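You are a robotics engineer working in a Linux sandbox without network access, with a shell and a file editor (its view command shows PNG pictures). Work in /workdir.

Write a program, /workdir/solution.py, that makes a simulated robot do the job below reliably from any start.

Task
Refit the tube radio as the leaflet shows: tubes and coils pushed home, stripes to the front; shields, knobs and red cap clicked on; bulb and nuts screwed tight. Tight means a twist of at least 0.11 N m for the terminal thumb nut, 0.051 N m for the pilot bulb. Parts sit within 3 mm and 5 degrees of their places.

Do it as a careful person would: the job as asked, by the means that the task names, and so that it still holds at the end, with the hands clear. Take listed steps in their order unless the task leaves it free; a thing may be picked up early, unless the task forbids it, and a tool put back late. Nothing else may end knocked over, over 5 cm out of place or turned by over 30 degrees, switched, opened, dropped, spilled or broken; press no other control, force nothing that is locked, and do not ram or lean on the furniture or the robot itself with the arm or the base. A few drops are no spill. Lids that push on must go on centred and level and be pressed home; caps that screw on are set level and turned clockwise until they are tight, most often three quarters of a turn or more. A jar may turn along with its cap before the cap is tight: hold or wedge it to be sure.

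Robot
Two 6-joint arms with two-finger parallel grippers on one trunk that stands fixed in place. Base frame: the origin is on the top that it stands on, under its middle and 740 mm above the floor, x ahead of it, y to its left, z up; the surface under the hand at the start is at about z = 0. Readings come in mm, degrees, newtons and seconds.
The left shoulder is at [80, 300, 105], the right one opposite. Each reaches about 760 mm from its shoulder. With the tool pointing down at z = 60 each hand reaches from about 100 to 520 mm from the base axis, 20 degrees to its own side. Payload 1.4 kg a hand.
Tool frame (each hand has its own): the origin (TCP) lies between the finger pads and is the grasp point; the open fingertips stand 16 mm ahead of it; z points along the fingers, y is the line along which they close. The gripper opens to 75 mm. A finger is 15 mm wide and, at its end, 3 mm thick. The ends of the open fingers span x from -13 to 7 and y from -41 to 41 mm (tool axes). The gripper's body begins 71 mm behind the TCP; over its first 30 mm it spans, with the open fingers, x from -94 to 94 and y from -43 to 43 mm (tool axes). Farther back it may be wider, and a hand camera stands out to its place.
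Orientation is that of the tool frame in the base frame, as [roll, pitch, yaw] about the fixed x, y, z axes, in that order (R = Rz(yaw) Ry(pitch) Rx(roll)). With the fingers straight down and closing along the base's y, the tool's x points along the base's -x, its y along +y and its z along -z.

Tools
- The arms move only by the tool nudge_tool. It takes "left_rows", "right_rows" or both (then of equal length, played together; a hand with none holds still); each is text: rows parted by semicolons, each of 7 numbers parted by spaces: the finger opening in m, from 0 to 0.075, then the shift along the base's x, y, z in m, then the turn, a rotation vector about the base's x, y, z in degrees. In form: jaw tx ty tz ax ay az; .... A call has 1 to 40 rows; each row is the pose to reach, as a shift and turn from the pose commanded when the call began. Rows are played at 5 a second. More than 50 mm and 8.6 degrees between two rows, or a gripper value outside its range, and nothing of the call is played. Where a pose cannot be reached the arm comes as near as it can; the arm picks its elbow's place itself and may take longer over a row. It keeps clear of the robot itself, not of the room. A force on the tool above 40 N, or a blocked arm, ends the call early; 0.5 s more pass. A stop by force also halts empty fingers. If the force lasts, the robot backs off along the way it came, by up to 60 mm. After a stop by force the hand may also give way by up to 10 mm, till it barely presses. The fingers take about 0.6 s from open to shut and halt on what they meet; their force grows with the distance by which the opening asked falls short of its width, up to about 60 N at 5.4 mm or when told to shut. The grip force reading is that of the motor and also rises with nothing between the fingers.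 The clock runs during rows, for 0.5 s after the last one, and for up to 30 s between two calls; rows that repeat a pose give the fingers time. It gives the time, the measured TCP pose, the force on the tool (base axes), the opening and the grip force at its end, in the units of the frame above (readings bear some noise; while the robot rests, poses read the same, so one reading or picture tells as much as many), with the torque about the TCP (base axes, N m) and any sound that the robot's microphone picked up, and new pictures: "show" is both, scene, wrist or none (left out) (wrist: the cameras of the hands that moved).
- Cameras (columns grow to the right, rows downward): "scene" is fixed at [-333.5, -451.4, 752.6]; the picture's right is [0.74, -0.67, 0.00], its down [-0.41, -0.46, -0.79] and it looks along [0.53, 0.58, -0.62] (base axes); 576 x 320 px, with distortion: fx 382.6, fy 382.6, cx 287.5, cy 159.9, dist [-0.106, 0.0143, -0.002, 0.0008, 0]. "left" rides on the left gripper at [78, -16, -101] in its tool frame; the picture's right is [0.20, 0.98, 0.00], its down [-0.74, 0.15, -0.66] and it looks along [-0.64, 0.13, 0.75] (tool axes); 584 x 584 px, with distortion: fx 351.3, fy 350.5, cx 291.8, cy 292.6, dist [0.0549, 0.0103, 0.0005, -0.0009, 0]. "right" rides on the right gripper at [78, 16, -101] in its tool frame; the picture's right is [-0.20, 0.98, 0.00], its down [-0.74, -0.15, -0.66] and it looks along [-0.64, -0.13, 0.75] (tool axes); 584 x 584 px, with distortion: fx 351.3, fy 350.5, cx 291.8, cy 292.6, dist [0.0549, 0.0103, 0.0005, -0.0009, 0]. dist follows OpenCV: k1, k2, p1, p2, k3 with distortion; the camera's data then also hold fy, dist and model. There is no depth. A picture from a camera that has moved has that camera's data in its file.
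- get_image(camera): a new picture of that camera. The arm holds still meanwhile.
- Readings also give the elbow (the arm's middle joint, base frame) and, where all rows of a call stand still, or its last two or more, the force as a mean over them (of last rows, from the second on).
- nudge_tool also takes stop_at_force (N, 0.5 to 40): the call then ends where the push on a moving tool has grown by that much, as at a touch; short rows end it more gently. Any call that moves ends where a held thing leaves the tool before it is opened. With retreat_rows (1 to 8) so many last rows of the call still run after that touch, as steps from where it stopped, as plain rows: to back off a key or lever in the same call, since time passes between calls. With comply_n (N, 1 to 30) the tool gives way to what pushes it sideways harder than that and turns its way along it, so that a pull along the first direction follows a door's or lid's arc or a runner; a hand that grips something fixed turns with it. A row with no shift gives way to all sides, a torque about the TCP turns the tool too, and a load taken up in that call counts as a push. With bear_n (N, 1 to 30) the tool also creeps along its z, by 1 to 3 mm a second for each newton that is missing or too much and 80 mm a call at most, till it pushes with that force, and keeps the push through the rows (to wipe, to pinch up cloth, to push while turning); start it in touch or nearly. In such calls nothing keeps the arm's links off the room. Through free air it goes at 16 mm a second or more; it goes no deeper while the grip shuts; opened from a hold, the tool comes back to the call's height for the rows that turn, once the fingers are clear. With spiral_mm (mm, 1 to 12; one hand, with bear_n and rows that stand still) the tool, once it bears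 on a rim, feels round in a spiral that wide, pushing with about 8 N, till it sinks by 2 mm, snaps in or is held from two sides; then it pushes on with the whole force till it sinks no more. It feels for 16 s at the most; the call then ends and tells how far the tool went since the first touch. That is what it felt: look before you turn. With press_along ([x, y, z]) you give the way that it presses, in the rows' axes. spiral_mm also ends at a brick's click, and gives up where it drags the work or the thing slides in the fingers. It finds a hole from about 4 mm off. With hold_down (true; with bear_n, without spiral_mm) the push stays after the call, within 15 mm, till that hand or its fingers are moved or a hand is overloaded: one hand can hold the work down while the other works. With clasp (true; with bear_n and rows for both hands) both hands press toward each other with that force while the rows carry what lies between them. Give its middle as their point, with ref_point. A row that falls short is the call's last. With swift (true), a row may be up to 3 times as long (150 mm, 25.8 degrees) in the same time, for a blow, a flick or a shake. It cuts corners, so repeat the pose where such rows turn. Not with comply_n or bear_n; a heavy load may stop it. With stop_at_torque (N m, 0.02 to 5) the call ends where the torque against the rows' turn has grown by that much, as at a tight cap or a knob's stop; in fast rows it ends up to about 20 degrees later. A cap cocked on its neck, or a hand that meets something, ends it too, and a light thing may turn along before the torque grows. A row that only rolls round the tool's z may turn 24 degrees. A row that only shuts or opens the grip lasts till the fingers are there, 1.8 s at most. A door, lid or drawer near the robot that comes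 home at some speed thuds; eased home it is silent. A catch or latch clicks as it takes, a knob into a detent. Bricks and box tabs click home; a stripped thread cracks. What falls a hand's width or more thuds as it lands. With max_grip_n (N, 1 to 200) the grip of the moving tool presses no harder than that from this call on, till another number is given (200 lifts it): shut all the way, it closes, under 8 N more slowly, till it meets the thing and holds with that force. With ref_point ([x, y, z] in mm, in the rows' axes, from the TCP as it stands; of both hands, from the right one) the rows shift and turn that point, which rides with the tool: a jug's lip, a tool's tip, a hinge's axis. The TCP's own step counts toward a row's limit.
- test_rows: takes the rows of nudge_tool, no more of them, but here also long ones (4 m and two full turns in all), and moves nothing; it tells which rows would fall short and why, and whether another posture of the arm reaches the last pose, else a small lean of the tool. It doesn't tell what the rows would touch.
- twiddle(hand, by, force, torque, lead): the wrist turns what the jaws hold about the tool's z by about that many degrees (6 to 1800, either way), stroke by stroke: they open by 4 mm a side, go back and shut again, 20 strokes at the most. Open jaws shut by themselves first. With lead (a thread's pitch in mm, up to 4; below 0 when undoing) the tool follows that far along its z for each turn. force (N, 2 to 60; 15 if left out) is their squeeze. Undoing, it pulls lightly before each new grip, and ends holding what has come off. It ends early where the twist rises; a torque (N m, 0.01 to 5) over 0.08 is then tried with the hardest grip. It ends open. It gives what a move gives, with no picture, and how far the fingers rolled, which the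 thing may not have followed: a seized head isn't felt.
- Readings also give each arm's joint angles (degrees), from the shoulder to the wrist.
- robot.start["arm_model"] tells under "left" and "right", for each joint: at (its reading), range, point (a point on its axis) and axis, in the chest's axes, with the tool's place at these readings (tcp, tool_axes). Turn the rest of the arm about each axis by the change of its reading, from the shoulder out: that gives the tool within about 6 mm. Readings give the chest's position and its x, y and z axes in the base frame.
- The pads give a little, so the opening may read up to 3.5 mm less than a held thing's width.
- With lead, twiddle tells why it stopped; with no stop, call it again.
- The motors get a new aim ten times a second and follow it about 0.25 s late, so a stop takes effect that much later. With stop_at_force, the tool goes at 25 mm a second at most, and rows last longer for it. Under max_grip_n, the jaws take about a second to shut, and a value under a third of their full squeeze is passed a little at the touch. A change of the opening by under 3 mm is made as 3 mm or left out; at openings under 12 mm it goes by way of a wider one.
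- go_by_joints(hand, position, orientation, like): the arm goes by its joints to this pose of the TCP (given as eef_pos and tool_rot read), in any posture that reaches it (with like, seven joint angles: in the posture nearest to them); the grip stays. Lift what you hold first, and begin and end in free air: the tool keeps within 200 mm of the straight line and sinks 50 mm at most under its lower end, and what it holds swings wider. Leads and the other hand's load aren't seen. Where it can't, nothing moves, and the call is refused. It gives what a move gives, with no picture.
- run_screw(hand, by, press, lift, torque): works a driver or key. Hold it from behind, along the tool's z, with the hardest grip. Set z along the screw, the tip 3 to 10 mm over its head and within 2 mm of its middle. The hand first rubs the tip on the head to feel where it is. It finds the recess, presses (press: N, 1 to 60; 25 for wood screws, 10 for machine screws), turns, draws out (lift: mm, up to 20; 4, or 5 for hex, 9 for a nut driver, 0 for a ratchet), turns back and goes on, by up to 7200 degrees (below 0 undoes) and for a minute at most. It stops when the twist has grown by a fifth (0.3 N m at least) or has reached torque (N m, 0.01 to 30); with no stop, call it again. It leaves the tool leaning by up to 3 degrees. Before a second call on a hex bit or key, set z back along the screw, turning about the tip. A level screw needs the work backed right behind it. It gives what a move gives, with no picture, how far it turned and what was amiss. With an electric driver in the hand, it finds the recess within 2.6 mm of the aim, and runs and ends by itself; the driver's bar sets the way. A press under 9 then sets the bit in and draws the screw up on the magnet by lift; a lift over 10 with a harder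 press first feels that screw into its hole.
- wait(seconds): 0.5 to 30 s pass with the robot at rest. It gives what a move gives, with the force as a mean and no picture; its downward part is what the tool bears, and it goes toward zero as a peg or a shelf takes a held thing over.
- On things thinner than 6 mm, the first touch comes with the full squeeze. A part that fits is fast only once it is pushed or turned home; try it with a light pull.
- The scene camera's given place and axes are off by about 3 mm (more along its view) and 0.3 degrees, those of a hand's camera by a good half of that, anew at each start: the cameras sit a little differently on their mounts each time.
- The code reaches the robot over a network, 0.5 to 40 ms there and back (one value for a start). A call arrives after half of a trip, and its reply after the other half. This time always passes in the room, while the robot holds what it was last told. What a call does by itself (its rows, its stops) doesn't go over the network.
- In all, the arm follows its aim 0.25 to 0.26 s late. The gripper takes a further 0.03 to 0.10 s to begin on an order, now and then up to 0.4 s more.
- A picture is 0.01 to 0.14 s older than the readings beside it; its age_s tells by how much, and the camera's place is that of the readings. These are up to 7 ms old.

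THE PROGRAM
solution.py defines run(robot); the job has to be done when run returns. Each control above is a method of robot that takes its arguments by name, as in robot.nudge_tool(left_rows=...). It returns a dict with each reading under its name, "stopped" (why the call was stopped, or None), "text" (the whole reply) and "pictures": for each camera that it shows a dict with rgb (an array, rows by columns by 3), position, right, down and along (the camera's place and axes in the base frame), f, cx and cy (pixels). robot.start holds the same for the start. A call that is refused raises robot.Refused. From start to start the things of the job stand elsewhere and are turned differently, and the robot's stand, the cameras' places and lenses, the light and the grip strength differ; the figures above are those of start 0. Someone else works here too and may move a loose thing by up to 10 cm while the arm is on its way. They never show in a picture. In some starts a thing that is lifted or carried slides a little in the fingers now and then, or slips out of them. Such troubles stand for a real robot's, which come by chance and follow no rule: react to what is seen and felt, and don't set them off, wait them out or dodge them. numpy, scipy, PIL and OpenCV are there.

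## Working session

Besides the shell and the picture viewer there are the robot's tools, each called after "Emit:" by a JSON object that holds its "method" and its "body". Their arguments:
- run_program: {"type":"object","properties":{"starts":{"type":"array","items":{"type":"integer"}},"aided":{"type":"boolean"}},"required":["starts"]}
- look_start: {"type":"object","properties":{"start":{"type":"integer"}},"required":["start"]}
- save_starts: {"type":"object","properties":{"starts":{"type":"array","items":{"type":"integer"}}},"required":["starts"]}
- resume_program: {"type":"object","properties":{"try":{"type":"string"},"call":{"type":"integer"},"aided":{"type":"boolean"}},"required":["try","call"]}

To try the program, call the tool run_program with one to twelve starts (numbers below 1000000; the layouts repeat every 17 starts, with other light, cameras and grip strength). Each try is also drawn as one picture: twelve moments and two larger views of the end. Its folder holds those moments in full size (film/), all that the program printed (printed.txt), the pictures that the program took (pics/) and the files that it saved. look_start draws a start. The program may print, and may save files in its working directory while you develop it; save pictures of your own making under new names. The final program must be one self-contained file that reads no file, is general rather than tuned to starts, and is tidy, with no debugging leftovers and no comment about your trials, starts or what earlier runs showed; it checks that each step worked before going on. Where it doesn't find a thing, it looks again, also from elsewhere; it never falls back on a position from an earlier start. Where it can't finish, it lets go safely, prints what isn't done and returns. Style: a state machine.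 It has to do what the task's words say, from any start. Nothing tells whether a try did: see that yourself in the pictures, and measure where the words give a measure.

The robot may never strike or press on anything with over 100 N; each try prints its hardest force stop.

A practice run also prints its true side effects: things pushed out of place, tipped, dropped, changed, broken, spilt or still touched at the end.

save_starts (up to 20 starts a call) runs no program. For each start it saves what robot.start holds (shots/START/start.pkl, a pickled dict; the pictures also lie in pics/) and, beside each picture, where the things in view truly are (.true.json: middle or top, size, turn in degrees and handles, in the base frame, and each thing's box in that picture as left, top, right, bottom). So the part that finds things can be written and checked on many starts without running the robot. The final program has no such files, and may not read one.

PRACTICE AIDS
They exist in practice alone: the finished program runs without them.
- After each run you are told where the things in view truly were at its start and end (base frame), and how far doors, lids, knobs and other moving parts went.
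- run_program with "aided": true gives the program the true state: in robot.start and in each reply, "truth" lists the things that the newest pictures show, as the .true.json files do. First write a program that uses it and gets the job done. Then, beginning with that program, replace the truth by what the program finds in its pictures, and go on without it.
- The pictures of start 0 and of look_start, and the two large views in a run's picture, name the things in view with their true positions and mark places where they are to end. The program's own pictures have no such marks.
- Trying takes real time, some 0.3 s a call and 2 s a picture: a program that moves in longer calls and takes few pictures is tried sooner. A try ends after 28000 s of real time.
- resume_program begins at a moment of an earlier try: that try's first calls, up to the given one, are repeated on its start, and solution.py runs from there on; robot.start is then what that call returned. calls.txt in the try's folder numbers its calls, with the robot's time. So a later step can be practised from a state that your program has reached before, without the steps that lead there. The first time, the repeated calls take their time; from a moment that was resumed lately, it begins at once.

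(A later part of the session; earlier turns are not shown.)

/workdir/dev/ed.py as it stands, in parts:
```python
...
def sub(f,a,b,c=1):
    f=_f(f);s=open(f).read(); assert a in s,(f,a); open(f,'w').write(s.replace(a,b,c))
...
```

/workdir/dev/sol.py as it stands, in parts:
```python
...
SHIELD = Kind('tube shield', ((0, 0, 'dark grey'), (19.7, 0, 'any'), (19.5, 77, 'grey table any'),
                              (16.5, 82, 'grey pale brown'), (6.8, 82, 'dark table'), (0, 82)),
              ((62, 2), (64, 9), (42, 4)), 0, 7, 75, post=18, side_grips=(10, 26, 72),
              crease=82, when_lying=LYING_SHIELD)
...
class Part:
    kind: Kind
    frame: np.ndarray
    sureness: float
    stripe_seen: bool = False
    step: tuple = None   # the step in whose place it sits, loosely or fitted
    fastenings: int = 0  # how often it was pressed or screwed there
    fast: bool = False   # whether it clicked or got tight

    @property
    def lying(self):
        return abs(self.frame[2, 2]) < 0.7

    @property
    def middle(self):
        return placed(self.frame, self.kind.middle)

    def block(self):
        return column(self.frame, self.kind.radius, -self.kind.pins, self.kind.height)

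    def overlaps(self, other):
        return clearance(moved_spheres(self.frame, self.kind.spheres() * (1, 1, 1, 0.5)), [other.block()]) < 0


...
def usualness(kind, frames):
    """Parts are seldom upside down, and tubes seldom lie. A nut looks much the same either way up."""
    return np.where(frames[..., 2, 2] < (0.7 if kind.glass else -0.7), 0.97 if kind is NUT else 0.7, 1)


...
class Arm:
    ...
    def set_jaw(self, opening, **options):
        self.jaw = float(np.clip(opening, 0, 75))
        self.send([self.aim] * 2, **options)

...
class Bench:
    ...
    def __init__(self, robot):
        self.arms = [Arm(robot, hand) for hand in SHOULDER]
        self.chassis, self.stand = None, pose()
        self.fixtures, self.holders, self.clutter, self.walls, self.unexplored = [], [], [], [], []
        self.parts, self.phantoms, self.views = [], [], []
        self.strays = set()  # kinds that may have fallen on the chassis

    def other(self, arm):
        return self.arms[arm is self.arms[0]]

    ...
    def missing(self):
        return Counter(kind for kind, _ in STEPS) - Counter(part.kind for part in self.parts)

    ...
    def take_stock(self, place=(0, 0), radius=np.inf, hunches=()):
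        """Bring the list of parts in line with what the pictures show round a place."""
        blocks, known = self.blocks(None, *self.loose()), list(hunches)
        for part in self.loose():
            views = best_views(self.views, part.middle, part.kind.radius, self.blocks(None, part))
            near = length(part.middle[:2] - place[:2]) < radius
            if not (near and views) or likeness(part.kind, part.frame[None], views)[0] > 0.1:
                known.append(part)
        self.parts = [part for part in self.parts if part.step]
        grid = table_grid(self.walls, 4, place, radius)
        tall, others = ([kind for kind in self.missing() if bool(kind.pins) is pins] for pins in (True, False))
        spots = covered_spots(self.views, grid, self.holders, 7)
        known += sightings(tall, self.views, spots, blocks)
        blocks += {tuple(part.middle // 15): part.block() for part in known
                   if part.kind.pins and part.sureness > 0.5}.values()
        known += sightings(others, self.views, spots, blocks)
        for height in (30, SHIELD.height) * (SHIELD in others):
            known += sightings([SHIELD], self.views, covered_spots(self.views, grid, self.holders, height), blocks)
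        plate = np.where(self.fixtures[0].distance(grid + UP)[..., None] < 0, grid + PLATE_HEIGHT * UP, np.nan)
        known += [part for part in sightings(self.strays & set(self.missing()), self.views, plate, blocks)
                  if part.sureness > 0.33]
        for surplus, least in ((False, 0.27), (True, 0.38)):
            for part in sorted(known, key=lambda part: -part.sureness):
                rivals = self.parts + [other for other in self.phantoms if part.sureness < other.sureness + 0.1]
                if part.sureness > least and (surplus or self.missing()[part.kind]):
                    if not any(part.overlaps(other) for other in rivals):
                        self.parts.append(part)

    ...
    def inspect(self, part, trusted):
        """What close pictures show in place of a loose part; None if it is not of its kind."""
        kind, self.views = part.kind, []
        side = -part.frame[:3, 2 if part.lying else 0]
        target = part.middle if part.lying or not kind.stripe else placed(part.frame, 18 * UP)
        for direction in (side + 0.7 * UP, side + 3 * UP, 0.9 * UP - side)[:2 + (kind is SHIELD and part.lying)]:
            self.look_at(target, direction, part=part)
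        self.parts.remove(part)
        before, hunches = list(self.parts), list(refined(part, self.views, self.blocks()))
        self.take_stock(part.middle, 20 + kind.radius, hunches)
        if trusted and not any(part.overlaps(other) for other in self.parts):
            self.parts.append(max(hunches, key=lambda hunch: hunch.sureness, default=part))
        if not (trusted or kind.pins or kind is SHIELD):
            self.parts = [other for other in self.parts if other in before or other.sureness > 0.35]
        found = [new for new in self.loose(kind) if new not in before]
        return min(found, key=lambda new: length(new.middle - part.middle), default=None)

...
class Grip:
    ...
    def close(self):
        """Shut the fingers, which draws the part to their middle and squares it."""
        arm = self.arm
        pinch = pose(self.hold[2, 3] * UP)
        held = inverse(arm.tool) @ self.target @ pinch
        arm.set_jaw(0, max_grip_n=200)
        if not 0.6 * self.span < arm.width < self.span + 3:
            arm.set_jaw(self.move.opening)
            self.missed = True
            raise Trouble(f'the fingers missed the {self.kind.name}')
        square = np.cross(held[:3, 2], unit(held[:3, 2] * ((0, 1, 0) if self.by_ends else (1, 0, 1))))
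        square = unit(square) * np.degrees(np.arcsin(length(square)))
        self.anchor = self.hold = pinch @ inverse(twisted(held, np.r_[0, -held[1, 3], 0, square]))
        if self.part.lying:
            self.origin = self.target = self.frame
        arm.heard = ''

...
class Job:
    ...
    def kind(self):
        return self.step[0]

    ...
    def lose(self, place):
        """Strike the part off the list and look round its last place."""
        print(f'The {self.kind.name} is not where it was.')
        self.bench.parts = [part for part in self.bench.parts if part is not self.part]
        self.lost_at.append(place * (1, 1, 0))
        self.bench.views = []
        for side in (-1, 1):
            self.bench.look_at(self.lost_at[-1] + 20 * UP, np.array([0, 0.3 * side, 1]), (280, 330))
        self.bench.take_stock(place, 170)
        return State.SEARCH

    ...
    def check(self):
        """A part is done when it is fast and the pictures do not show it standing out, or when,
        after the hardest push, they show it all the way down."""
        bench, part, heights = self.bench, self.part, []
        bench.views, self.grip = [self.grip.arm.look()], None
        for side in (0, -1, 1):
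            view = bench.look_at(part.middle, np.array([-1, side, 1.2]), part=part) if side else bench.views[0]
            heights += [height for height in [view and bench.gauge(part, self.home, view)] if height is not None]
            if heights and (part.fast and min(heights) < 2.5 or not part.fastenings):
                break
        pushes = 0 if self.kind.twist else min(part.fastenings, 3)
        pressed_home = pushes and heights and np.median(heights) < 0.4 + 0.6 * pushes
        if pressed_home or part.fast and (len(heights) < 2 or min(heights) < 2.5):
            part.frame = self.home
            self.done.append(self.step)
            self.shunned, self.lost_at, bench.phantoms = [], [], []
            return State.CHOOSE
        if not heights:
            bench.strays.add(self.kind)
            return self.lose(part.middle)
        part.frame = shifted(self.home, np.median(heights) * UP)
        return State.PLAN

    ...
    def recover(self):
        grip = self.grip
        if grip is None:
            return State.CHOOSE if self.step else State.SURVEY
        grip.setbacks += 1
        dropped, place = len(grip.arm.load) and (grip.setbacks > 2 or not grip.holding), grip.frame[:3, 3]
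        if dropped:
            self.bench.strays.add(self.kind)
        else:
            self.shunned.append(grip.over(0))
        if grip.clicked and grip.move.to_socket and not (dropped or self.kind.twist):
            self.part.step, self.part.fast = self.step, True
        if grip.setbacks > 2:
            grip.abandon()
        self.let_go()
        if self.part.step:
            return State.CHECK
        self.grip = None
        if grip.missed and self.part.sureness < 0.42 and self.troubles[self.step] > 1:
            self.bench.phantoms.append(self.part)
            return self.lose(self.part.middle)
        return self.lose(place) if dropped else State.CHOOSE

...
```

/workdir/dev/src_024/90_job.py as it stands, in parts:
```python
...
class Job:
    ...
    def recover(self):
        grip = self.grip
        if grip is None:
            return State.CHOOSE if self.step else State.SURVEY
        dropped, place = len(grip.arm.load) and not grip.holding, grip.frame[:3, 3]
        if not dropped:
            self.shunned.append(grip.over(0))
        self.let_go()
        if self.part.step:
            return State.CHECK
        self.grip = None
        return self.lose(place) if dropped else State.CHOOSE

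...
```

```bash
cd /workdir; cat src/70_planning.py; cat dev/ed.py dev/build.py dev/upx.py
```

```text
# ---------------------------------------------------------------------------------- planning
# A hold is the pose of the tool in a part's frame. Costs are tables over arm, spin about the
# part's axis and hold; they are infinite where the hand cannot be.

PITCHES = np.r_[-150:-90:20, -90:-60:15, -60:61:6, 75:91:15, 110:171:20]
SIDE_PITCHES = np.r_[-120:-59:12, 60:121:12]
FOOT_PITCHES = np.r_[-150:-129:5, 130:151:5]
STRETCHED = -28.0  # the elbow's angle from which little reach is left
REGRIP = 7.0  # the cost of setting a part down and taking it anew


@lru_cache(None)
def holds(kind):
    """All holds, and the cost of their grips; the dear ones only serve to free a part."""
    grips = [(*grip, PITCHES, rank / 4) for rank, grip in enumerate(kind.grips)]
    grips += [(height, 4, SIDE_PITCHES, REGRIP) for height in kind.side_grips]
    grips += [(kind.height - 11, 9, FOOT_PITCHES, 0.5)] * bool(kind.squat)
    tools = [pose(height * UP, rot(1, -pitches) @ FINGERS_DOWN) @ pose(-depth * UP)
             for height, depth, pitches, _ in grips]
    costs = [np.full(len(pitches), cost) for *_, pitches, cost in grips]
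    return SPINS[:, None] @ np.concatenate(tools), np.concatenate(costs)


def hovering(tool, top):
    """The tool lifted till its fingers are clear of a part's top."""
    return shifted(tool, np.maximum(top - tool[..., 2, 3] + 30, 32)[..., None] * UP)


def shortfall(value, wanted, scale):
    return (np.maximum(wanted - value, 0) / scale) ** 2


def access_costs(arm, tools, top, opening, blocks, slack=0.0):
    """The cost of coming straight down to each tool pose; slack eases what counts as too tight."""
    spheres = hand_spheres(arm.hand, round(opening))
    height = (tools[..., 2, :3] @ spheres[:, :3].T - spheres[:, 3]).min(-1) + tools[..., 2, 3]
    slant = np.abs(tools[..., 2, 1])
    costs = np.where((height + slack > 0.5) & (slant < 0.45 + slack), shortfall(height, 3, 2) + 25 * slant ** 2, np.inf)
    for stage in (hovering(tools, top), tools):
        open_ = np.isfinite(costs)
        joints = arm.model.joints(stage[open_])
        margin, room = joint_room(joints), np.full((len(joints), 3), -np.inf)
        reached = margin > max(2 - slack, 0)
        room[reached] = arm.room(joints[reached], blocks, opening)
        gap, leeway, _ = room.T
        unease = shortfall(margin, 12, 7) + shortfall(gap, 11, 4) + shortfall(leeway, 20, 7)
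        unease += shortfall(joints[:, 2], STRETCHED, 9)
        costs[open_] += np.where((gap + slack > 1.5) & (leeway + slack > -12), unease, np.inf)
    return costs


def fastening_costs(arm, kind, home, hold):
    """Screws need the tool in line; a push needs a stiff posture, and a stripe must show."""
    if kind.twist:
        return np.where(angle_between(hold[..., :3, 2], -UP) < 5, 0, np.inf)
    lever = length((hold @ (-44, 0, -200, 1))[..., :2])
    costs = (lever / 70) ** 2 + (np.nan_to_num(flex(arm.hand, home @ hold, home[:3, 3])) / 0.2) ** 2
    blind = np.abs(heading(-hold @ (78, 0, -101, 1)))
    return costs + bool(kind.stripe) * shortfall(-blind, -25, 14)


@dataclass
class Move:
    cost: float
    arm: Arm
    hold: np.ndarray
    opening: float
    goal: np.ndarray
    to_socket: bool


class Planner:
    """Finds the next move of a part: to its socket, or to a place where a new grip helps.

    Its frames are the part's present one, the socket and any free places; each has a table.
    """
    # For parts in tight spots: slack, turn of the hand from square, added opening, cost.
    SQUEEZES = ((2, 0, -4, 4), (4, 0, -7, 12), *((1, sign * turn, turn * 0.6, 3 + turn / 8)
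                                                 for turn in (14, 28, 42) for sign in (-1, 1)))

    def __init__(self, bench, part, home, shunned, regrip):
        """shunned: tool poses at which something went wrong."""
        self.bench, self.part, self.kind = bench, part, part.kind
        self.shunned, self.regrip = shunned, regrip
        self.holds, self.grip_costs = holds(self.kind)
        self.blocks = {arm: bench.blocks(arm, part) for arm in bench.arms}
        self.fastening = np.array([fastening_costs(arm, self.kind, home, self.holds) for arm in bench.arms])
        self.frames = [part.frame, home]
        self.tables = [self.costs(part.frame), self.costs(home, self.kind.rise)]
        self.squeezes = np.zeros((*self.fastening.shape, 4))
        if not (self.kind.pins or part.step):
            self.fastening = np.minimum(self.fastening, REGRIP + np.min(self.costs(home) + self.fastening))
        self.fastening[..., self.grip_costs >= REGRIP] = np.inf

    def tools(self, frame, turn=0.0):
        tools = frame @ self.holds
        return pose(tools[..., :3, 3], rot(2, turn) @ tools[..., :3, :3])

    def costs(self, frame, rise=0.0, squeeze=(0, 0, 0, 0)):
        slack, turn, wider, extra = squeeze
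        top, tools = self.kind.extent(frame)[1] + rise, self.tools(frame, turn)
        extra = extra + self.grip_costs
        for tool in self.shunned:
            alike = np.sum(tools[..., :3, :3] * tool[:3, :3], (-1, -2)) > 2.8
            extra = extra + 5 * alike * (length(tools[..., :3, 3] - tool[:3, 3]) < 50)
        opening = min(self.kind.opening + wider, 75)
        if turn:
            fingers = moved_spheres(tools, hand_spheres('left', round(opening)))
            extra = np.where(clearance(fingers, [self.part.block()]) > 2, extra, np.inf)
        return np.array([access_costs(arm, tools, top, opening, blocks, slack) + extra
                         for arm, blocks in self.blocks.items()], np.float32)

    def add_squeezes(self):
        for squeeze in self.SQUEEZES:
            if self.part.lying or not squeeze[1]:
                costs = self.costs(self.part.frame, 0, squeeze)
                self.squeezes[costs < self.tables[0]] = squeeze
                self.tables[0] = np.minimum(self.tables[0], costs)

    def add_stations(self):
        """Free places on the table, each with the ways in which the part may rest there."""
        spots = np.mgrid[80:520:20, -640:641:20, 25:26].reshape(3, -1).T.astype(float)
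        room = np.minimum(gaps_at(spots, self.bench.blocks(None, self.part), 100.0),
                          gaps_at(spots, stand_blocks(self.bench.stand) + self.bench.walls, 200.0) - 30)
        reach = [length((spots - shoulder)[:, :2]) for shoulder in SHOULDER.values()]
        awkward = [np.abs(distance - 330) / 8 for distance in (*reach, np.max(reach, 0))]
        upright, lying, _ = self.kind.rests
        rests = [upright] if self.kind is not BULB else []
        if self.part.frame[2, 2] < -0.7 and self.kind.squat:
            lying = self.kind.resting(102)  # so low, the hand turns it less; it tips the rest of the way
        if self.part.frame[2, 2] < 0.7:
            rests += list(SPINS[::4] @ lying)
        for unease in awkward * 3:
            best = np.argmax(room - unease - 1000 * (room < self.kind.height / 2 + 15))
            if room[best] >= self.kind.height / 2 + 15:
                self.frames += [pose(spots[best] * [1, 1, 0]) @ rest for rest in rests]
                self.tables += [self.costs(frame) + shortfall(room[best], 100, 50)
                                for frame in self.frames[len(self.tables):]]
                room[length(spots - spots[best]) < 110] = 0

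    def turns(self, costs):
        """The costs for each turn of a striped part about its axis; others need only the best."""
        if self.kind.stripe:
            return np.array([np.roll(costs, -turn, 1) for turn in range(len(SPINS))])
        return costs.min(1, keepdims=True)[None]

    def look_ahead(self):
        """For each hold: the least cost to the end, and the frame and turn to go to first."""
        ahead = self.fastening if self.part.step else self.turns(self.tables[1] + self.fastening)[0]
        target, turn = np.full(ahead.shape, int(not self.part.step)), np.zeros(ahead.shape, int)
        for index in list(range(2, len(self.frames))) * 3:
            there = self.turns(self.tables[index])
            through = there + self.regrip + (there + ahead).min((1, 2, 3), keepdims=True)
            least = through.min(0)
            better = least < ahead
            target[better], turn[better], ahead[better] = index, through[:, better].argmin(0), least[better]
        return [np.broadcast_to(table, self.fastening.shape) for table in (ahead, target, turn)]

    def cheapest(self, ahead, target, turn):
        """The least cost to the end, and the table entries at which its first move begins and ends."""
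        total = self.tables[0] + ahead
        arm, spin, hold = best = np.unravel_index(np.argmin(total), total.shape)
        if self.kind.stripe or self.part.step:
            spin = (spin + turn[best]) % len(SPINS)
        else:
            spin = np.argmin(self.tables[target[best]][arm, :, hold])
        return total.min(), (0, *best), (target[best], arm, spin, hold)

    def hand_at(self, entry):
        """The arm, tool pose and opening that a table entry stands for."""
        _, turn, wider, _ = self.squeezes[entry[1:]] * (entry[0] == 0)
        tool = self.tools(self.frames[entry[0]], turn)[entry[2:]]
        return self.bench.arms[entry[1]], tool, min(self.kind.opening + wider, 75)

    def objection(self, entry):
        """The added cost if the robot would not take the hand there, close by, or push from there."""
        (arm, tool, opening), frame = self.hand_at(entry), self.frames[entry[0]]
        hover = hovering(tool, self.kind.extent(frame)[1] + self.kind.rise * (entry[0] == 1))
        push = -25 * UP * bool(entry[0] == 1 or self.part.step) * (not self.kind.twist)
        self.bench.park(self.bench.other(arm))
        aims = [arm.aim_for(near) for near in (hover, tool, *shifted(tool, ring(5, 0, np.arange(0, 360, 90))))]
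        refused = arm.would_refuse([*aims, arm.aim_for(tool, push, frame[:3, 3])], opening)
        return np.inf if refused[:2].any() else refused[2:] @ (3, 3, 3, 3, 6)

    def next_move(self):
        """The first move of the cheapest way to the socket; None if there is no way."""
        good = np.min(self.tables[1] + self.fastening) + self.regrip * (1 + (self.kind is BULB))
        resorts = [self.add_squeezes] + [self.add_stations] * (not self.part.step)
        objections, outlook = {}, self.look_ahead()
        while len(objections) < 400:
            cost, first, last = self.cheapest(*outlook)
            if resorts and not cost < good:
                resorts.pop(0)()
                outlook = self.look_ahead()
            elif not np.isfinite(cost):
                break
            elif first in objections and last in objections:
                arm, tool, opening = self.hand_at(first)
                goal = self.frames[last[0]] @ SPINS[last[2] - first[2]]
                return Move(cost, arm, inverse(self.part.frame) @ tool, opening, goal, last[0] < 2)
            else:
                entry = last if first in objections else first
                objections[entry] = self.objection(entry)
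                self.tables[entry[0]][entry[1:]] += objections[entry]
                if entry[0] and objections[entry]:
                    outlook = self.look_ahead()
        return self.end_to_end(outlook[0]) if self.part.lying and self.kind.length < 72 else None

    def end_to_end(self, ahead):
        """The last resort for a short part: it is taken by its ends and laid on a free place."""
        kind, start, moves = self.kind, self.part.frame, []
        top, opening = kind.extent(start)[1], min(kind.length + 9, 75)
        depths = pose(np.outer((min(kind.radius - 18, -3), -10), UP))
        ends = SPINS[:, None] @ pose(kind.middle, rot(0, np.array([-90, 90]))) @ depths[:, None, None]
        ends = ends.reshape(-1, 4, 4)
        goals = self.frames @ max(SPINS, key=lambda spin: (kind.rests[1] @ spin)[2, :3] @ start[2, :3])
        onward = [[np.min(self.turns(table) + ahead) if index > 1 else np.inf]
                  for index, table in enumerate(self.tables)]
        for arm, blocks in self.blocks.items():
            costs = access_costs(arm, goals[:, None] @ ends, top, opening, blocks) + onward
            costs += access_costs(arm, start @ ends, top, opening, blocks, 3)
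            moves += [Move(cost.min(), arm, hold, opening, goals[np.argmin(cost)], False)
                      for hold, cost in zip(ends, costs.T) if np.isfinite(cost.min())]
        for move in sorted(moves, key=lambda move: move.cost):
            arm, tool = move.arm, start @ move.hold
            self.bench.park(self.bench.other(arm))
            if not arm.would_refuse([arm.aim_for(near) for near in (hovering(tool, top), tool)], opening).any():
                return move
        return None
import glob
def _f(f): return glob.glob(f'/workdir/src/{f}*')[0] if str(f).isdigit() else '/workdir/'+f
def sub(f,a,b,c=1):
    f=_f(f);s=open(f).read(); assert a in s,(f,a); open(f,'w').write(s.replace(a,b,c))
def between(f,a,z,b):
    f=_f(f);s=open(f).read(); i=s.index(a); j=s.index(z,i) if z else len(s); open(f,'w').write(s[:i]+b+s[j:])
import glob,sys
src='\n\n'.join(open(f).read() for f in sorted(glob.glob('/workdir/src/*.py')))
open('/workdir/dev/sol.py','w').write(src)
if len(sys.argv)>1:
    extra=[] if sys.argv[1]=='final' else sys.argv[1:]
    open('/workdir/solution.py','w').write(src+''.join('\n\n'+open('/workdir/dev/'+e+'.py').read() for e in extra))
LIMIT[:] = 9000, 25
N_ = int(os.getcwd().split('start')[1])
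UPSET = {0: [(NUT, (78, 166)), (SMALL_KNOB, (86, 166)), (SLIM_TUBE, (None,))],
         1: [(NUT, (78, 166)), (LARGE_KNOB, (86, 166)), (POWER_TUBE, (None,))],
         2: [(NUT, (78, 166)), (SMALL_KNOB, (86, 166)), (LARGE_KNOB, (86, 166)), (RECTIFIER, (None,))]}[N_ % 3]
def upset(j, kind, tilts):
    b = j.bench; part = b.loose(kind)[0]; j.step = [s for s in STEPS if s[0] is kind][0]
    for tilt in tilts:
        new = b.inspect(part, trusted=True)
        if new is None: pr('UPSET lost', kind.name); return part
        part = j.part = new; pr('UPSET', kind.name, f1(part.middle), 'tilt', round(angle_between(part.frame[:3, 2], UP)), 'to', tilt)
        P = Planner(b, part, j.home, [], REGRIP); P.add_stations()
        spots = list(dict.fromkeys(tuple(placed(f, kind.middle)[:2].round()) for f in P.frames[2:]))
        rest = kind.rests[1] if tilt is None else kind.resting(tilt)
        ends = [P.costs(pose((*s, 0))@sp@kind.resting(tilts[-1])).min(1, keepdims=True) for s in spots[:4] for sp in SPINS[::3]] if tilt != tilts[-1] else None
        best = (np.inf,)
        for s in spots[:6]:
            for sp in SPINS[::3]:
                F = pose((*s, 0))@sp@rest; there = P.costs(F); total = P.tables[0]+there.min(1, keepdims=True)
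                c = total.min()+(0 if ends is None else np.min(P.costs(pose((*s, 0))@sp@kind.rests[1])+np.min(ends, 0)))
                if c < best[0]:
                    a, spin, h = np.unravel_index(np.argmin(total), total.shape)
                    best = (c, Move(c, b.arms[a], P.holds[spin, h], kind.opening, F@SPINS[np.argmin(there[a, :, h])-spin], False))
        if len(best) < 2: pr('UPSET no move'); return part
        g = j.grip = Grip(b, part, best[1]); g.approach(); g.take(); g.lift(); g.carry(best[1].goal); g.set_down(); g.release(); j.grip = None
    return part
def run(robot):
    j = JOB[0] = Job(robot); j.survey(); b = j.bench; Job.survey = lambda j: j.lose(j.part.middle); Job.finish = lambda j: State.DONE
    for kind, tilts in UPSET:
        j.done = [s for s in STEPS if s is not [s for s in STEPS if s[0] is kind][0]]
        if not b.loose(kind): continue
        try: j.part = upset(j, kind, tilts)
        except Trouble as t:
            pr('UPSET trouble', t)
            if j.grip: j.let_go(); j.grip = None
        for p in b.loose(kind):
            if p is not j.part: p.step = [s for s in STEPS if s[0] is kind][-1]
        b.strays.add(kind); pr('UPSET over', f1(j.part.middle)); j.run()
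```

```bash
cd /workdir/dev; export OMP_NUM_THREADS=1 OPENBLAS_NUM_THREADS=1; cp -r ../src src_040; python - <<'E'
from ed import *
sub(30,"""    stripe_seen: bool = False
    step:""","""    stripe_seen: bool = False
    handled: bool = False
    step:""")
sub(80,"""        arm.set_jaw(0, max_grip_n=200)
        if not 0.6""","""        arm.set_jaw(0, max_grip_n=200)
        self.part.handled = True
        if not 0.6""")
sub(65,"self.strays = set()  # kinds that may have fallen on the chassis","self.strays = set()  # kinds that may have fallen, any way up and also on the chassis")
sub(65,"""                rivals = self.parts + [other for other in self.phantoms if part.sureness < other.sureness + 0.1]
                if part.sureness > least and (surplus or self.missing()[part.kind]):""",
"""                rivals = self.parts + [other for other in self.phantoms if part.sureness < other.sureness + 0.1]
                allowance = usualness(part.kind, part.frame) if part.kind in self.strays else 1
                if part.sureness > least * allowance and (surplus or self.missing()[part.kind]):""")
sub(65,"        if not (trusted or kind.pins or kind is SHIELD):","        if not (trusted or part.handled or kind in self.strays or kind.pins or kind is SHIELD):")
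sub(90,"""        self.lost_at.append(place * (1, 1, 0))
""","""        self.lost_at.append(place * (1, 1, 0))
        if self.part.handled:
            self.bench.strays.add(self.kind)
""")
sub(90,"""            bench.strays.add(self.kind)
            return self.lose(part.middle)""","""            return self.lose(part.middle)""")
sub(90,"""        if dropped:
            self.bench.strays.add(self.kind)
        else:
            self.shunned""","""        if not dropped:
            self.shunned""")
E
grep -n "Part(" ../src/*.py hook*.py kk.py | head -20; diff -r src_040 ../src; cat hook.py kk.py hook3.py
```

```text
../src/44_finding.py:225:                    yield Part(kind, frames[np.argmax(scores)], scores.max())
../src/44_finding.py:238:            yield Part(kind, found, trust * sureness(kind, found, judges, blocks))
diff -r src_040/30_things.py ../src/30_things.py
184a185
>     handled: bool = False
diff -r src_040/65_bench.py ../src/65_bench.py
11c11
<         self.strays = set()  # kinds that may have fallen on the chassis
---
>         self.strays = set()  # kinds that may have fallen, any way up and also on the chassis
170c170,171
<                 if part.sureness > least and (surplus or self.missing()[part.kind]):
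---
>                 allowance = usualness(part.kind, part.frame) if part.kind in self.strays else 1
>                 if part.sureness > least * allowance and (surplus or self.missing()[part.kind]):
208c209
<         if not (trusted or kind.pins or kind is SHIELD):
---
>         if not (trusted or part.handled or kind in self.strays or kind.pins or kind is SHIELD):
diff -r src_040/80_handling.py ../src/80_handling.py
84a85
>         self.part.handled = True
diff -r src_040/90_job.py ../src/90_job.py
69a70,71
>         if self.part.handled:
>             self.bench.strays.add(self.kind)
171d172
<             bench.strays.add(self.kind)
191,193c192
<         if dropped:
<             self.bench.strays.add(self.kind)
<         else:
---
>         if not dropped:
import pickle, time, os
np.set_printoptions(precision=1, suppress=True, linewidth=170)
cv2.setNumThreads(0)
F = open('log.txt', 'w'); TR = {}; TAG = ['']; NV = [0]
def pr(*a): print(*a, file=F, flush=True)
_look = Arm.look
def look(a):
    v = _look(a); r = a.reply; p = dict(r['pictures'][a.hand]); v.truth = r.get('truth') or []
    for t in v.truth: TR[t['name'], tuple(t['centre'])] = t
    p['png'] = cv2.imencode('.png', p.pop('rgb'))[1]
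    PICS = open(f'views{NV[0]//30:02d}.pkl', 'ab')
    pickle.dump(dict(tag=TAG[0], hand=a.hand, joints=a.joints.copy(), width=a.width, pic=p, truth=v.truth, mount=a.model.given_mount, values=a.model.values, gains=a.gains, clock=r['clock']), PICS); PICS.close()
    v.number = NV[0]; NV[0] += 1
    return v
Arm.look = look
K = {k.name: k for k, _ in STEPS}; K['terminal thumb nut'] = NUT; K['red bulb cap'] = CAP
WW = [np.eye(4)]; JOB = [None]; T0 = time.time()
def f1(x): return re.sub(r' +', ' ', np.array2string(np.asarray(x, float), precision=1, suppress_small=True, separator=' ')).replace('[ ', '[').replace(' ]', ']')
def after(cls, name):
    def deco(g):
        f = getattr(cls, name)
        def w(s, *a, **k):
            pre = (s.hold.copy(), s.target.copy(), s.anchor.copy()) if hasattr(s, 'hold') else None; r = f(s, *a, **k); g(s, r, pre, *a, **k); return r
        setattr(cls, name, w)
    return deco
def clock(): return round(max(a.reply['clock'] for a in JOB[0].bench.arms))
LASTV = [None]
@after(Arm, 'look')
def _(a, v, pre): LASTV[0] = v
def truth_of(kind, frame):
    t = [t for t in LASTV[0].truth if K.get(t['name']) is kind]
    if not t: return ''
    m = placed(frame, kind.middle); t = min(t, key=lambda t: length(placed(WW[0], t['centre'])-m))
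    return f"T{f1(placed(WW[0], t['centre'])-m)} y{t['yaw']:.0f}/{wrapped(heading(frame[:3,0])-90):.0f} t{t['tilt']}/{angle_between(frame[:3,2],UP):.0f}"
HELD = open('held.pkl', 'wb')
def keep(k, F): pickle.dump((LASTV[0].number, k.name, F), HELD); HELD.flush()
@after(Grip, 'measure')
def _(g, m, pre, v):
    pr('  meas', v.number, f1(twist_between(inverse(pre[0]), inverse(g.hold))), f'{m.share:.2f}/{m.found:.0f}', truth_of(g.kind, g.frame), 'SLIP'*bool(length((inverse(pre[2])-inverse(g.anchor))[:3, 3]) > .01)); keep(g.kind, g.frame)
@after(Grip, 'refit')
def _(g, s, pre, *a): pr('  refit', LASTV[0].number, f1(twist_between(pre[1], g.target)), f'{s:.2f}', g.part.stripe_seen, truth_of(g.kind, g.target)); keep(g.kind, g.target)
@after(Grip, 'line_up')
def _(g, r, pre, *a): pr('  line', f1(r), 'trim', f1(g.arm.trim), clock())
@after(Grip, 'sight')
def _(g, r, pre, home): pr('  plate', f1(twist_between(home, g.target)))
@after(Grip, 'push')
def _(g, r, pre, f): pr('   push', f, f1(twist_between(g.target, g.frame)[:5]), f1(g.arm.force), g.arm.heard)
@after(Grip, 'feel')
def _(g, r, pre, reach, w): pr('  feel', reach, w, f1(twist_between(g.target, g.frame)[:3]))
@after(Grip, 'close')
def _(g, r, pre, *a): pr('  close', f1(twist_between(inverse(pre[0]), inverse(g.hold))), g.arm.width, 'trim', f1(g.arm.trim))
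@after(Arm, 'send')
def _(a, r, pre, aims, **k):
    if 'stop_at_torque' in k: g = JOB[0].grip; pr('   stroke', LASTV[0].number, len(aims), f'h {g.height:.1f} w {a.width}', a.torque.tolist(), r[:18], truth_of(g.kind, g.target))
    elif r: pr('  STOP', a.hand, r[:200], f1(a.joints), f1(a.force))
    if not r and a.aim is not aims[-1]: pr('  SHORT', a.hand, f1(twist_between(a.aim, aims[-1])), f1(a.joints))
    if a.reply.get('heard'): pr('  heard', a.reply['heard'])
@after(Arm, 'refused_leg')
def _(a, r, pre, w):
    if r is not None: pr('  refused', a.hand, f1(w[r]), f1(w[r+1]))
@after(Bench, 'gauge')
def _(b, r, pre, p, home, v): pr('  gauge', v.number, r and round(r, 1), truth_of(p.kind, home)); keep(p.kind, shifted(home, (r or 0)*UP))
@after(Bench, 'look_at')
def _(b, v, pre, t, *a, **k): pr('   look', f1(t), v and (v.number, v.model.hand, f1(v.eye-t)))
@after(Bench, 'inspect')
def _(b, p, pre, old, **k):
    pr('  insp', LASTV[0].number, f'{old.sureness:.2f}', p and (round(float(p.sureness), 2), f1(p.middle-old.middle), truth_of(p.kind, p.frame))); keep(old.kind, (p or old).frame)
@after(Bench, 'seek_stripe')
def _(b, r, pre, p): pr('  stripe', LASTV[0].number, p.stripe_seen, truth_of(p.kind, p.frame))
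@after(Bench, 'find_radio')
def _(b, r, pre):
    T = pickle.load(open('/workdir/dev/LAY.pkl', 'rb'))[int(os.getcwd().split('start')[1]) % 17]
    c = [t['centre'] for t in T if t['name'] == 'radio chassis'][0]; WW[0] = b.chassis@inverse(pose((c[0]+2, c[1], 50))); WW.append(T)
OLD = [[]]
@after(Bench, 'take_stock')
def _(b, r, pre, *a):
    def err(p): return min([length(placed(WW[0], t['centre'])-p.middle) for t in WW[1] if K.get(t['name']) is p.kind])
    def name(p): return ''.join(w[:3] for w in p.kind.name.split())+f'{p.sureness*100:.0f}'+(f'!{f1(p.middle.round())}' if err(p) > 9 else '')+'^'*bool(p.frame[2, 2] < -.7)
    pr('  stock', *['+'+name(p) for p in b.parts if p not in OLD[0]], *['-'+name(p) for p in OLD[0] if p not in b.parts], 'missing', [k.name for k in b.missing()]); OLD[0] = list(b.parts)
class Pk(pickle.Pickler):
    def persistent_id(s, o):
        if isinstance(o, tuple) and len(o) == 2 and isinstance(o[0], Kind): return f'STEPS[{STEPS.index(o)}]'
        if isinstance(o, Kind): return f'K[{o.name!r}]'
        if o is JOB[0].bench.arms[0].robot: return "ROBOT"
        if o is JOB[0].failures: return "(Trouble,)"
        if isinstance(o, View): return 'None'
        if isinstance(o, type) and globals().get(o.__name__) is o: return o.__name__
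NS = [0]; LIMIT = [9000, 14]
def wrap_state(name):
    f = getattr(Job, name)
    def w(j):
        JOB[0] = j; TAG[0] = name; t = time.process_time()
        if name in ('choose', 'plan'):
            NS[0] += 1; os.makedirs('st', exist_ok=True)
            for a in j.bench.arms: a.reply = {k: v for k, v in a.reply.items() if k != 'pictures'}
            with open(f'st/{NS[0]}.pkl', 'wb') as o: Pk(o).dump((j, WW))
        pr(f' {name.upper()}', f's{NS[0]}'*(name in ('choose', 'plan')), max(a.reply['clock'] for a in j.bench.arms), f'real {time.time()-T0:.0f} cpu {t:.0f}')
        if time.time()-T0 > LIMIT[0] or sum(j.troubles.values()) > LIMIT[1]: pr('ABORT'); return State.DONE
        try: r = f(j)
        except Exception as e: pr('TROUBLE', name, j.step and j.kind.name, repr(e)[:200]); raise
        if name == 'plan' and j.grip: h = j.grip.hold; pr('MOVE', j.kind.name, clock(), f'cost {COST[0]:.1f}', j.grip.arm.hand, 'pitch', round(np.degrees(np.arctan2(-h[2, 0], -h[2, 2]))), f1(j.part.middle), '->', f1(j.grip.move.goal[:3, 3]), j.grip.move.to_socket, f'wider {j.grip.move.opening-j.kind.opening:.0f} cpu {time.process_time()-t:.1f}')
        if name == 'check' and r is State.CHOOSE: pr('DONE', len(j.done), j.kind.name, clock(), j.part.fast, truth_of(j.kind, j.home))
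        if name == 'survey': b = j.bench; pickle.dump((b.chassis, {a.hand: (a.model.values, a.model.covariance) for a in b.arms}, []), open('cal.pkl', 'wb')); pr('stand', f1((b.stand-WW[0])[:2, 3]), 'clutter', [(f1(c.frame[:2, 3]), f1(c.half[:2])) for c in b.clutter], 'leaflet', f1(b.fixtures[-1].half), 'holders', [f1(h.half[:2]) for h in b.holders])
        return r
    setattr(Job, name, w)
for s_ in State:
    if s_.name != 'DONE': wrap_state(s_.name.lower())
COST = [0]
@after(Planner, 'next_move')
def _(p, r, pre): COST[0] = r and r.cost
@after(Planner, 'objection')
def _(p, r, pre, e):
    if r: a, t, o = p.hand_at(e); pr('   objection', r, *map(int, e), f1(a.room(a.model.joints(t), [], o)[1]))
@after(Grip, 'touched')
def _(g, r, pre, m): pr('  touched', f1((g.frame-g.arm.tool@inverse(pre[0]))[:3, 3]))
def load_job(path, robot):
    class U(pickle.Unpickler):
        def persistent_load(s, i): return robot if i == 'ROBOT' else eval(i)
    j, w = U(open(path, 'rb')).load(); WW[:] = w; j.bench.views = []; JOB[0] = j
    j.bench.__dict__.setdefault('strays', set()); j.bench.__dict__.setdefault('phantoms', [])
    return j
```

```bash
cd /workdir/dev; export OMP_NUM_THREADS=1 OPENBLAS_NUM_THREADS=1; cat up1.py; ls ../runs | tail -12; for d in ../runs/040_*; do echo $d; grep -E "UPSET|^MOVE|TROUBLE|^DONE|STOP" $d/log.txt | cut -c1-150 | head -24; done
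```

```text
import os,sys
os.makedirs('/tmp/w_start0',exist_ok=True);os.chdir('/tmp/w_start0')
exec(''.join(open(f'/workdir/dev/{f}.py').read()+'\n' for f in ('sol','hook','kk','hook3')))
Planner.objection=lambda s,e:0
def chain_of(j,kind,frame,n=6):
    b=j.bench;step=[s for s in STEPS if s[0] is kind][0];j.step=step
    p=Part(kind,frame,1);out=[]
    for _ in range(n):
        m=Planner(b,p,j.home,[],REGRIP).next_move()
        if m is None: out.append('NONE');break
        h=m.hold;t0,t1=p.frame@h,m.goal@h
        def low(t): s=moved_spheres(t,hand_spheres(m.arm.hand,round(m.opening)));z=s[:,2]-s[:,3];return f'{z.min():.1f}'+('t' if np.argmin(z)<8 else 'b')
        gp=placed(inverse(h),kind.middle)
        out.append(f"{m.arm.hand[0]} c{m.cost:.0f} p{np.degrees(np.arctan2(-h[2,0],-h[2,2])):.0f} mid{gp[0]:.0f},{gp[2]:.0f} w{m.opening-kind.opening:.0f} tool {angle_between(t0[:3,2],-UP):.0f}>{angle_between(t1[:3,2],-UP):.0f} low {low(t0)}>{low(t1)} to {angle_between(m.goal[:3,2],UP):.0f}"+'S'*int(m.to_socket))
        if m.to_socket: break
        p.frame=m.goal
    return out
if __name__=='__main__':
    j=load_job('/workdir/runs/039_start147/st/1.pkl',None)
    for kind in [K[k.replace('_',' ')] for k in sys.argv[1:]]:
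      for r in (2,1):
        for xy in ((160,-130),(230,80),(-10,-110),(280,-500)):
            print(kind.name,r,xy,' | '.join(chain_of(j,kind,pose((*xy,0))@kind.rests[r])),flush=True)
038_start146
038_start147
038_start148
038_start149
038_start156
039_start147
040_start159
040_start160
040_start161
040_start162
040_start163
040_start164
../runs/040_start159
UPSET thumb nut [114. -58.1 7.] tilt 0 to 78
UPSET thumb nut [202.4 124. 11.3] tilt 78 to 166
UPSET no move
UPSET over [202.4 124. 11.3]
MOVE thumb nut 331 cost 8.1 left pitch -42 [202.7 122.6 11.] -> [266. -60. 56.] True wider 0 cpu 1.2
MOVE thumb nut 386 cost 0.0 right pitch 0 [266. -60. 66.5] -> [266. -60. 59.5] True wider 0 cpu 0.1
DONE 17 thumb nut 622 True T[0. 0. 0.] y18/-90 t0/0
UPSET small knob [270.8 -434.4 10.1] tilt 0 to 86
UPSET small knob [198.7 120.7 14.] tilt 86 to 166
UPSET trouble the small knob does not show under the hand
UPSET over [198.7 121.7 13.8]
MOVE small knob 975 cost 9.0 right pitch -48 [198.4 119.2 12.4] -> [266. -170. 53.] True wider 0 cpu 1.0
MOVE small knob 1019 cost 0.3 right pitch 12 [266. -170. 65.3] -> [266. -170. 55.2] True wider 0 cpu 0.1
DONE 17 small knob 1046 True T[0. 0. -0.] y-39/-90 t0/0
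UPSET slim tube [355.8 88.5 50.] tilt 0 to None
UPSET over [380. 360. 13.9]
MOVE slim tube 1346 cost 7.9 left pitch -42 [379.7 359. 13.9] -> [220. 100. 14.] False wider 0 cpu 1.1
MOVE slim tube 1390 cost 0.3 right pitch 12 [222.4 96.7 44.] -> [332. -282. 50.] True wider 0 cpu 0.1
DONE 17 slim tube 1437 True T[0. 0. 0.] y-90/-90 t0/0
../runs/040_start160
UPSET thumb nut [143.7 127.5 7.] tilt 0 to 78
UPSET thumb nut [202.4 535.3 11.3] tilt 78 to 166
UPSET no move
UPSET over [202.4 535.3 11.3]
MOVE thumb nut 328 cost 8.2 left pitch 60 [200. 534.7 11.] -> [254. 120. 56.] True wider 0 cpu 1.1
MOVE thumb nut 373 cost 0.0 left pitch 0 [254. 120. 68.9] -> [254. 120. 61.9] True wider 0 cpu 0.1
DONE 17 thumb nut 606 True T[0. 0. 0.] y77/-90 t0/0
UPSET large knob [168.1 -367.4 10.1] tilt 0 to 86
UPSET large knob [240.9 -322.8 20.] tilt 86 to 166
UPSET no move
UPSET over [240.9 -322.8 20.]
MOVE large knob 689 cost 8.5 right pitch -42 [241. -322.5 18.4] -> [254. -56. 53.] True wider 0 cpu 1.2
MOVE large knob 728 cost 0.5 right pitch 12 [254. -56. 63.5] -> [254. -56. 53.5] True wider 0 cpu 0.1
DONE 17 large knob 758 True T[0. 0. -0.] y172/-90 t0/0
UPSET power tube [367.4 213.9 61.5] tilt 0 to None
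UPSET over [320. 500. 18.9]
MOVE power tube 1045 cost 8.0 left pitch 54 [320.2 495.7 18.9] -> [388. 23. 50.] True wider 0 cpu 0.1
DONE 17 power tube 1097 True T[0. 0. 0.5] y-90/-90 t0/0
../runs/040_start161
UPSET thumb nut [486.4 260.4 7.] tilt 0 to 78
UPSET thumb nut [146.1 620.2 7.] tilt 180 to 166
UPSET over [140. 620. 9.4]
MOVE thumb nut 363 cost 8.0 left pitch 54 [138.9 618.8 11.] -> [266. 324. 56.] True wider 0 cpu 1.1
MOVE thumb nut 454 cost 0.0 left pitch 0 [266. 324. 68.9] -> [266. 324. 61.9] True wider 0 cpu 0.1
DONE 17 thumb nut 684 True T[0. 0. 0.] y-53/-90 t0/0
UPSET small knob [435.3 -215. 10.1] tilt 0 to 86
UPSET small knob [160.7 -18.4 14.] tilt 86 to 166
UPSET over [140. 620. 11.7]
MOVE small knob 791 cost 23.7 left pitch -130 [137.1 622.8 10.1] -> [198.3 529.7 15.1] False wider 0 cpu 1.0
MOVE small knob 831 cost 9.0 left pitch -48 [199.9 527.6 12.4] -> [266. 214. 53.] True wider 0 cpu 1.1
MOVE small knob 880 cost 0.2 left pitch 12 [266. 214. 65.6] -> [266. 214. 55.5] True wider 0 cpu 0.1
DONE 17 small knob 904 True T[0. 0. -0.] y-127/-90 t0/0
UPSET large knob [302.2 -401.3 10.1] tilt 0 to 86
UPSET large knob [159.9 -17.4 20.] tilt 86 to 166
UPSET over [140. 620. 13.1]
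MOVE large knob 1034 cost 18.4 left pitch -140 [137.7 619.2 10.1] -> [149.2 616.6 21.] False wider 0 cpu 1.1
MOVE large knob 1079 cost 10.2 left pitch 60 [152.4 621. 18.9] -> [266. 148. 53.] True wider 0 cpu 1.3
MOVE large knob 1152 cost 0.4 left pitch 6 [266. 148. 64.6] -> [266. 148. 54.6] True wider 0 cpu 0.1
DONE 17 large knob 1176 True T[0. 0. -0.] y-93/-90 t0/0
UPSET rectifier tube [383.9 484.4 63.] tilt 0 to None
UPSET over [140. 620. 20.1]
MOVE rectifier tube 1235 cost 7.6 left pitch -54 [142.4 625.2 20.1] -> [140. 620. 14.] False wider 0 cpu 1.0
MOVE rectifier tube 1281 cost 0.6 left pitch 18 [137.9 620.5 57.] -> [400. 147. 50.] True wider 0 cpu 0.1
../runs/040_start162
UPSET thumb nut [510.9 295.2 7.] tilt 0 to 78
UPSET thumb nut [138.5 617.5 11.3] tilt 78 to 166
UPSET no move
UPSET over [138.5 617.5 11.3]
MOVE thumb nut 333 cost 8.3 left pitch 60 [138.5 618. 11.] -> [290. 456. 56.] True wider 0 cpu 1.2
TROUBLE insert thumb nut Trouble('the thumb nut does not go into its place')
MOVE thumb nut 614 cost 8.8 left pitch 54 [139. 615.8 10.5] -> [290. 456. 56.] True wider 0 cpu 1.3
MOVE thumb nut 664 cost 0.4 left pitch 0 [290. 456. 68.8] -> [290. 456. 61.8] True wider 0 cpu 0.1
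DONE 17 thumb nut 920 True T[-1. 0. 0.] y128/-90 t0/0
UPSET small knob [526.5 42.4 10.1] tilt 0 to 86
UPSET small knob [240.1 -158.4 14.] tilt 86 to 166
UPSET no move
UPSET over [240.1 -158.4 14.]
MOVE small knob 1016 cost 8.2 right pitch 60 [239.8 -156.9 12.4] -> [290. 346. 53.] True wider 0 cpu 1.2
DONE 17 small knob 1088 True T[0. 0. -0.] y48/-90 t0/0
UPSET slim tube [287.6 609.3 50.] tilt 0 to None
UPSET over [140. 620. 13.9]
MOVE slim tube 1174 cost 8.2 left pitch -42 [139.6 624. 13.9] -> [140. 620. 14.] False wider 0 cpu 1.2
MOVE slim tube 1223 cost 0.5 left pitch 18 [140.5 620.6 44.] -> [356. 234. 50.] True wider 0 cpu 0.1
DONE 17 slim tube 1275 True T[0. 0. 0.] y-90/-90 t0/0
../runs/040_start163
UPSET thumb nut [471.3 353.1 7.] tilt 0 to 78
UPSET thumb nut [143.4 620. 11.3] tilt 78 to 166
UPSET no move
UPSET over [143.4 620. 11.3]
MOVE thumb nut 327 cost 8.2 left pitch 60 [141.1 620.2 11.] -> [254. 264. 56.] True wider 0 cpu 1.1
TROUBLE insert thumb nut Trouble('the thumb nut does not go into its place')
MOVE thumb nut 588 cost 8.2 left pitch 60 [139.6 619.1 10.9] -> [254. 264. 56.] True wider 0 cpu 1.3
MOVE thumb nut 634 cost 0.0 left pitch 0 [254. 264. 68.9] -> [254. 264. 61.9] True wider 0 cpu 0.1
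DONE 17 thumb nut 879 True T[0. 0. 0.] y-38/-90 t0/0
UPSET large knob [123. -217.5 10.1] tilt 0 to 86
UPSET trouble there is no free way for the arm
UPSET over [123. -217.5 10.1]
MOVE large knob 925 cost 10.1 right pitch -18 [123.3 -217.5 10.1] -> [254. 88. 53.] True wider 0 cpu 0.5
DONE 17 large knob 981 True T[0. 0. -0.] y-71/-90 t0/0
UPSET power tube [309.5 564.5 61.5] tilt 0 to None
UPSET trouble the fingers do not get round the power tube
UPSET over [308.9 565.5 60.9]
MOVE power tube 1039 cost 2.1 left pitch 18 [311.3 565.1 61.5] -> [388. 167. 50.] True wider 0 cpu 0.1
DONE 17 power tube 1096 True T[0. 0. 0.5] y-90/-90 t1/0
../runs/040_start164
UPSET thumb nut [85.9 -162. 7.] tilt 0 to 78
UPSET thumb nut [182.7 58.3 11.] tilt 90 to 166
UPSET over [180. 60. 9.4]
MOVE thumb nut 559 cost 18.2 left pitch -135 [177.9 54.9 7.] -> [183.4 65.9 13.5] False wider 0 cpu 1.1
MOVE thumb nut 628 cost 8.3 right pitch -48 [182.6 62.1 11.] -> [254. -96. 56.] True wider 0 cpu 1.2
MOVE thumb nut 668 cost 0.0 right pitch 0 [254. -96. 70.9] -> [254. -96. 63.9] True wider 0 cpu 0.1
DONE 17 thumb nut 907 True T[0. 0. 0.] y139/-90 t0/0
UPSET small knob [145.1 -398.6 10.1] tilt 0 to 86
UPSET small knob [178. 63. 14.] tilt 86 to 166
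UPSET trouble the small knob does not show under the hand
UPSET over [179.2 66.3 13.2]
MOVE small knob 1265 cost 9.0 right pitch -48 [178.1 63.1 12.4] -> [254. -206. 53.] True wider 0 cpu 1.1
MOVE small knob 1312 cost 0.4 right pitch 12 [254. -206. 63.7] -> [254. -206. 53.6] True wider 0 cpu 0.1
DONE 17 small knob 1338 True T[0. 0. -0.] y37/-90 t0/0
UPSET large knob [413.4 -775.9 10.1] tilt 0 to 86
UPSET large knob [178.5 59.9 18.4] tilt 96 to 166
UPSET over [180. 60. 13.1]
MOVE large knob 1480 cost 17.9 right pitch 150 [198.3 -23.7 10.1] -> [238.3 150.3 21.] False wider 0 cpu 1.2
MOVE large knob 1554 cost 8.2 left pitch 60 [230.4 157.3 18.4] -> [254. -272. 53.] True wider 0 cpu 1.2
MOVE large knob 1620 cost 0.3 right pitch 6 [254. -272. 64.6] -> [254. -272. 54.6] True wider 0 cpu 0.1
DONE 17 large knob 1644 True T[0. 0. -0.] y-1/-90 t0/0
UPSET rectifier tube [417.8 65.4 63.] tilt 0 to None
UPSET over [380. 320. 20.1]
MOVE rectifier tube 1711 cost 7.7 left pitch -36 [382.2 325.5 20.1] -> [180. 60. 14.] False wider 0 cpu 0.8
```

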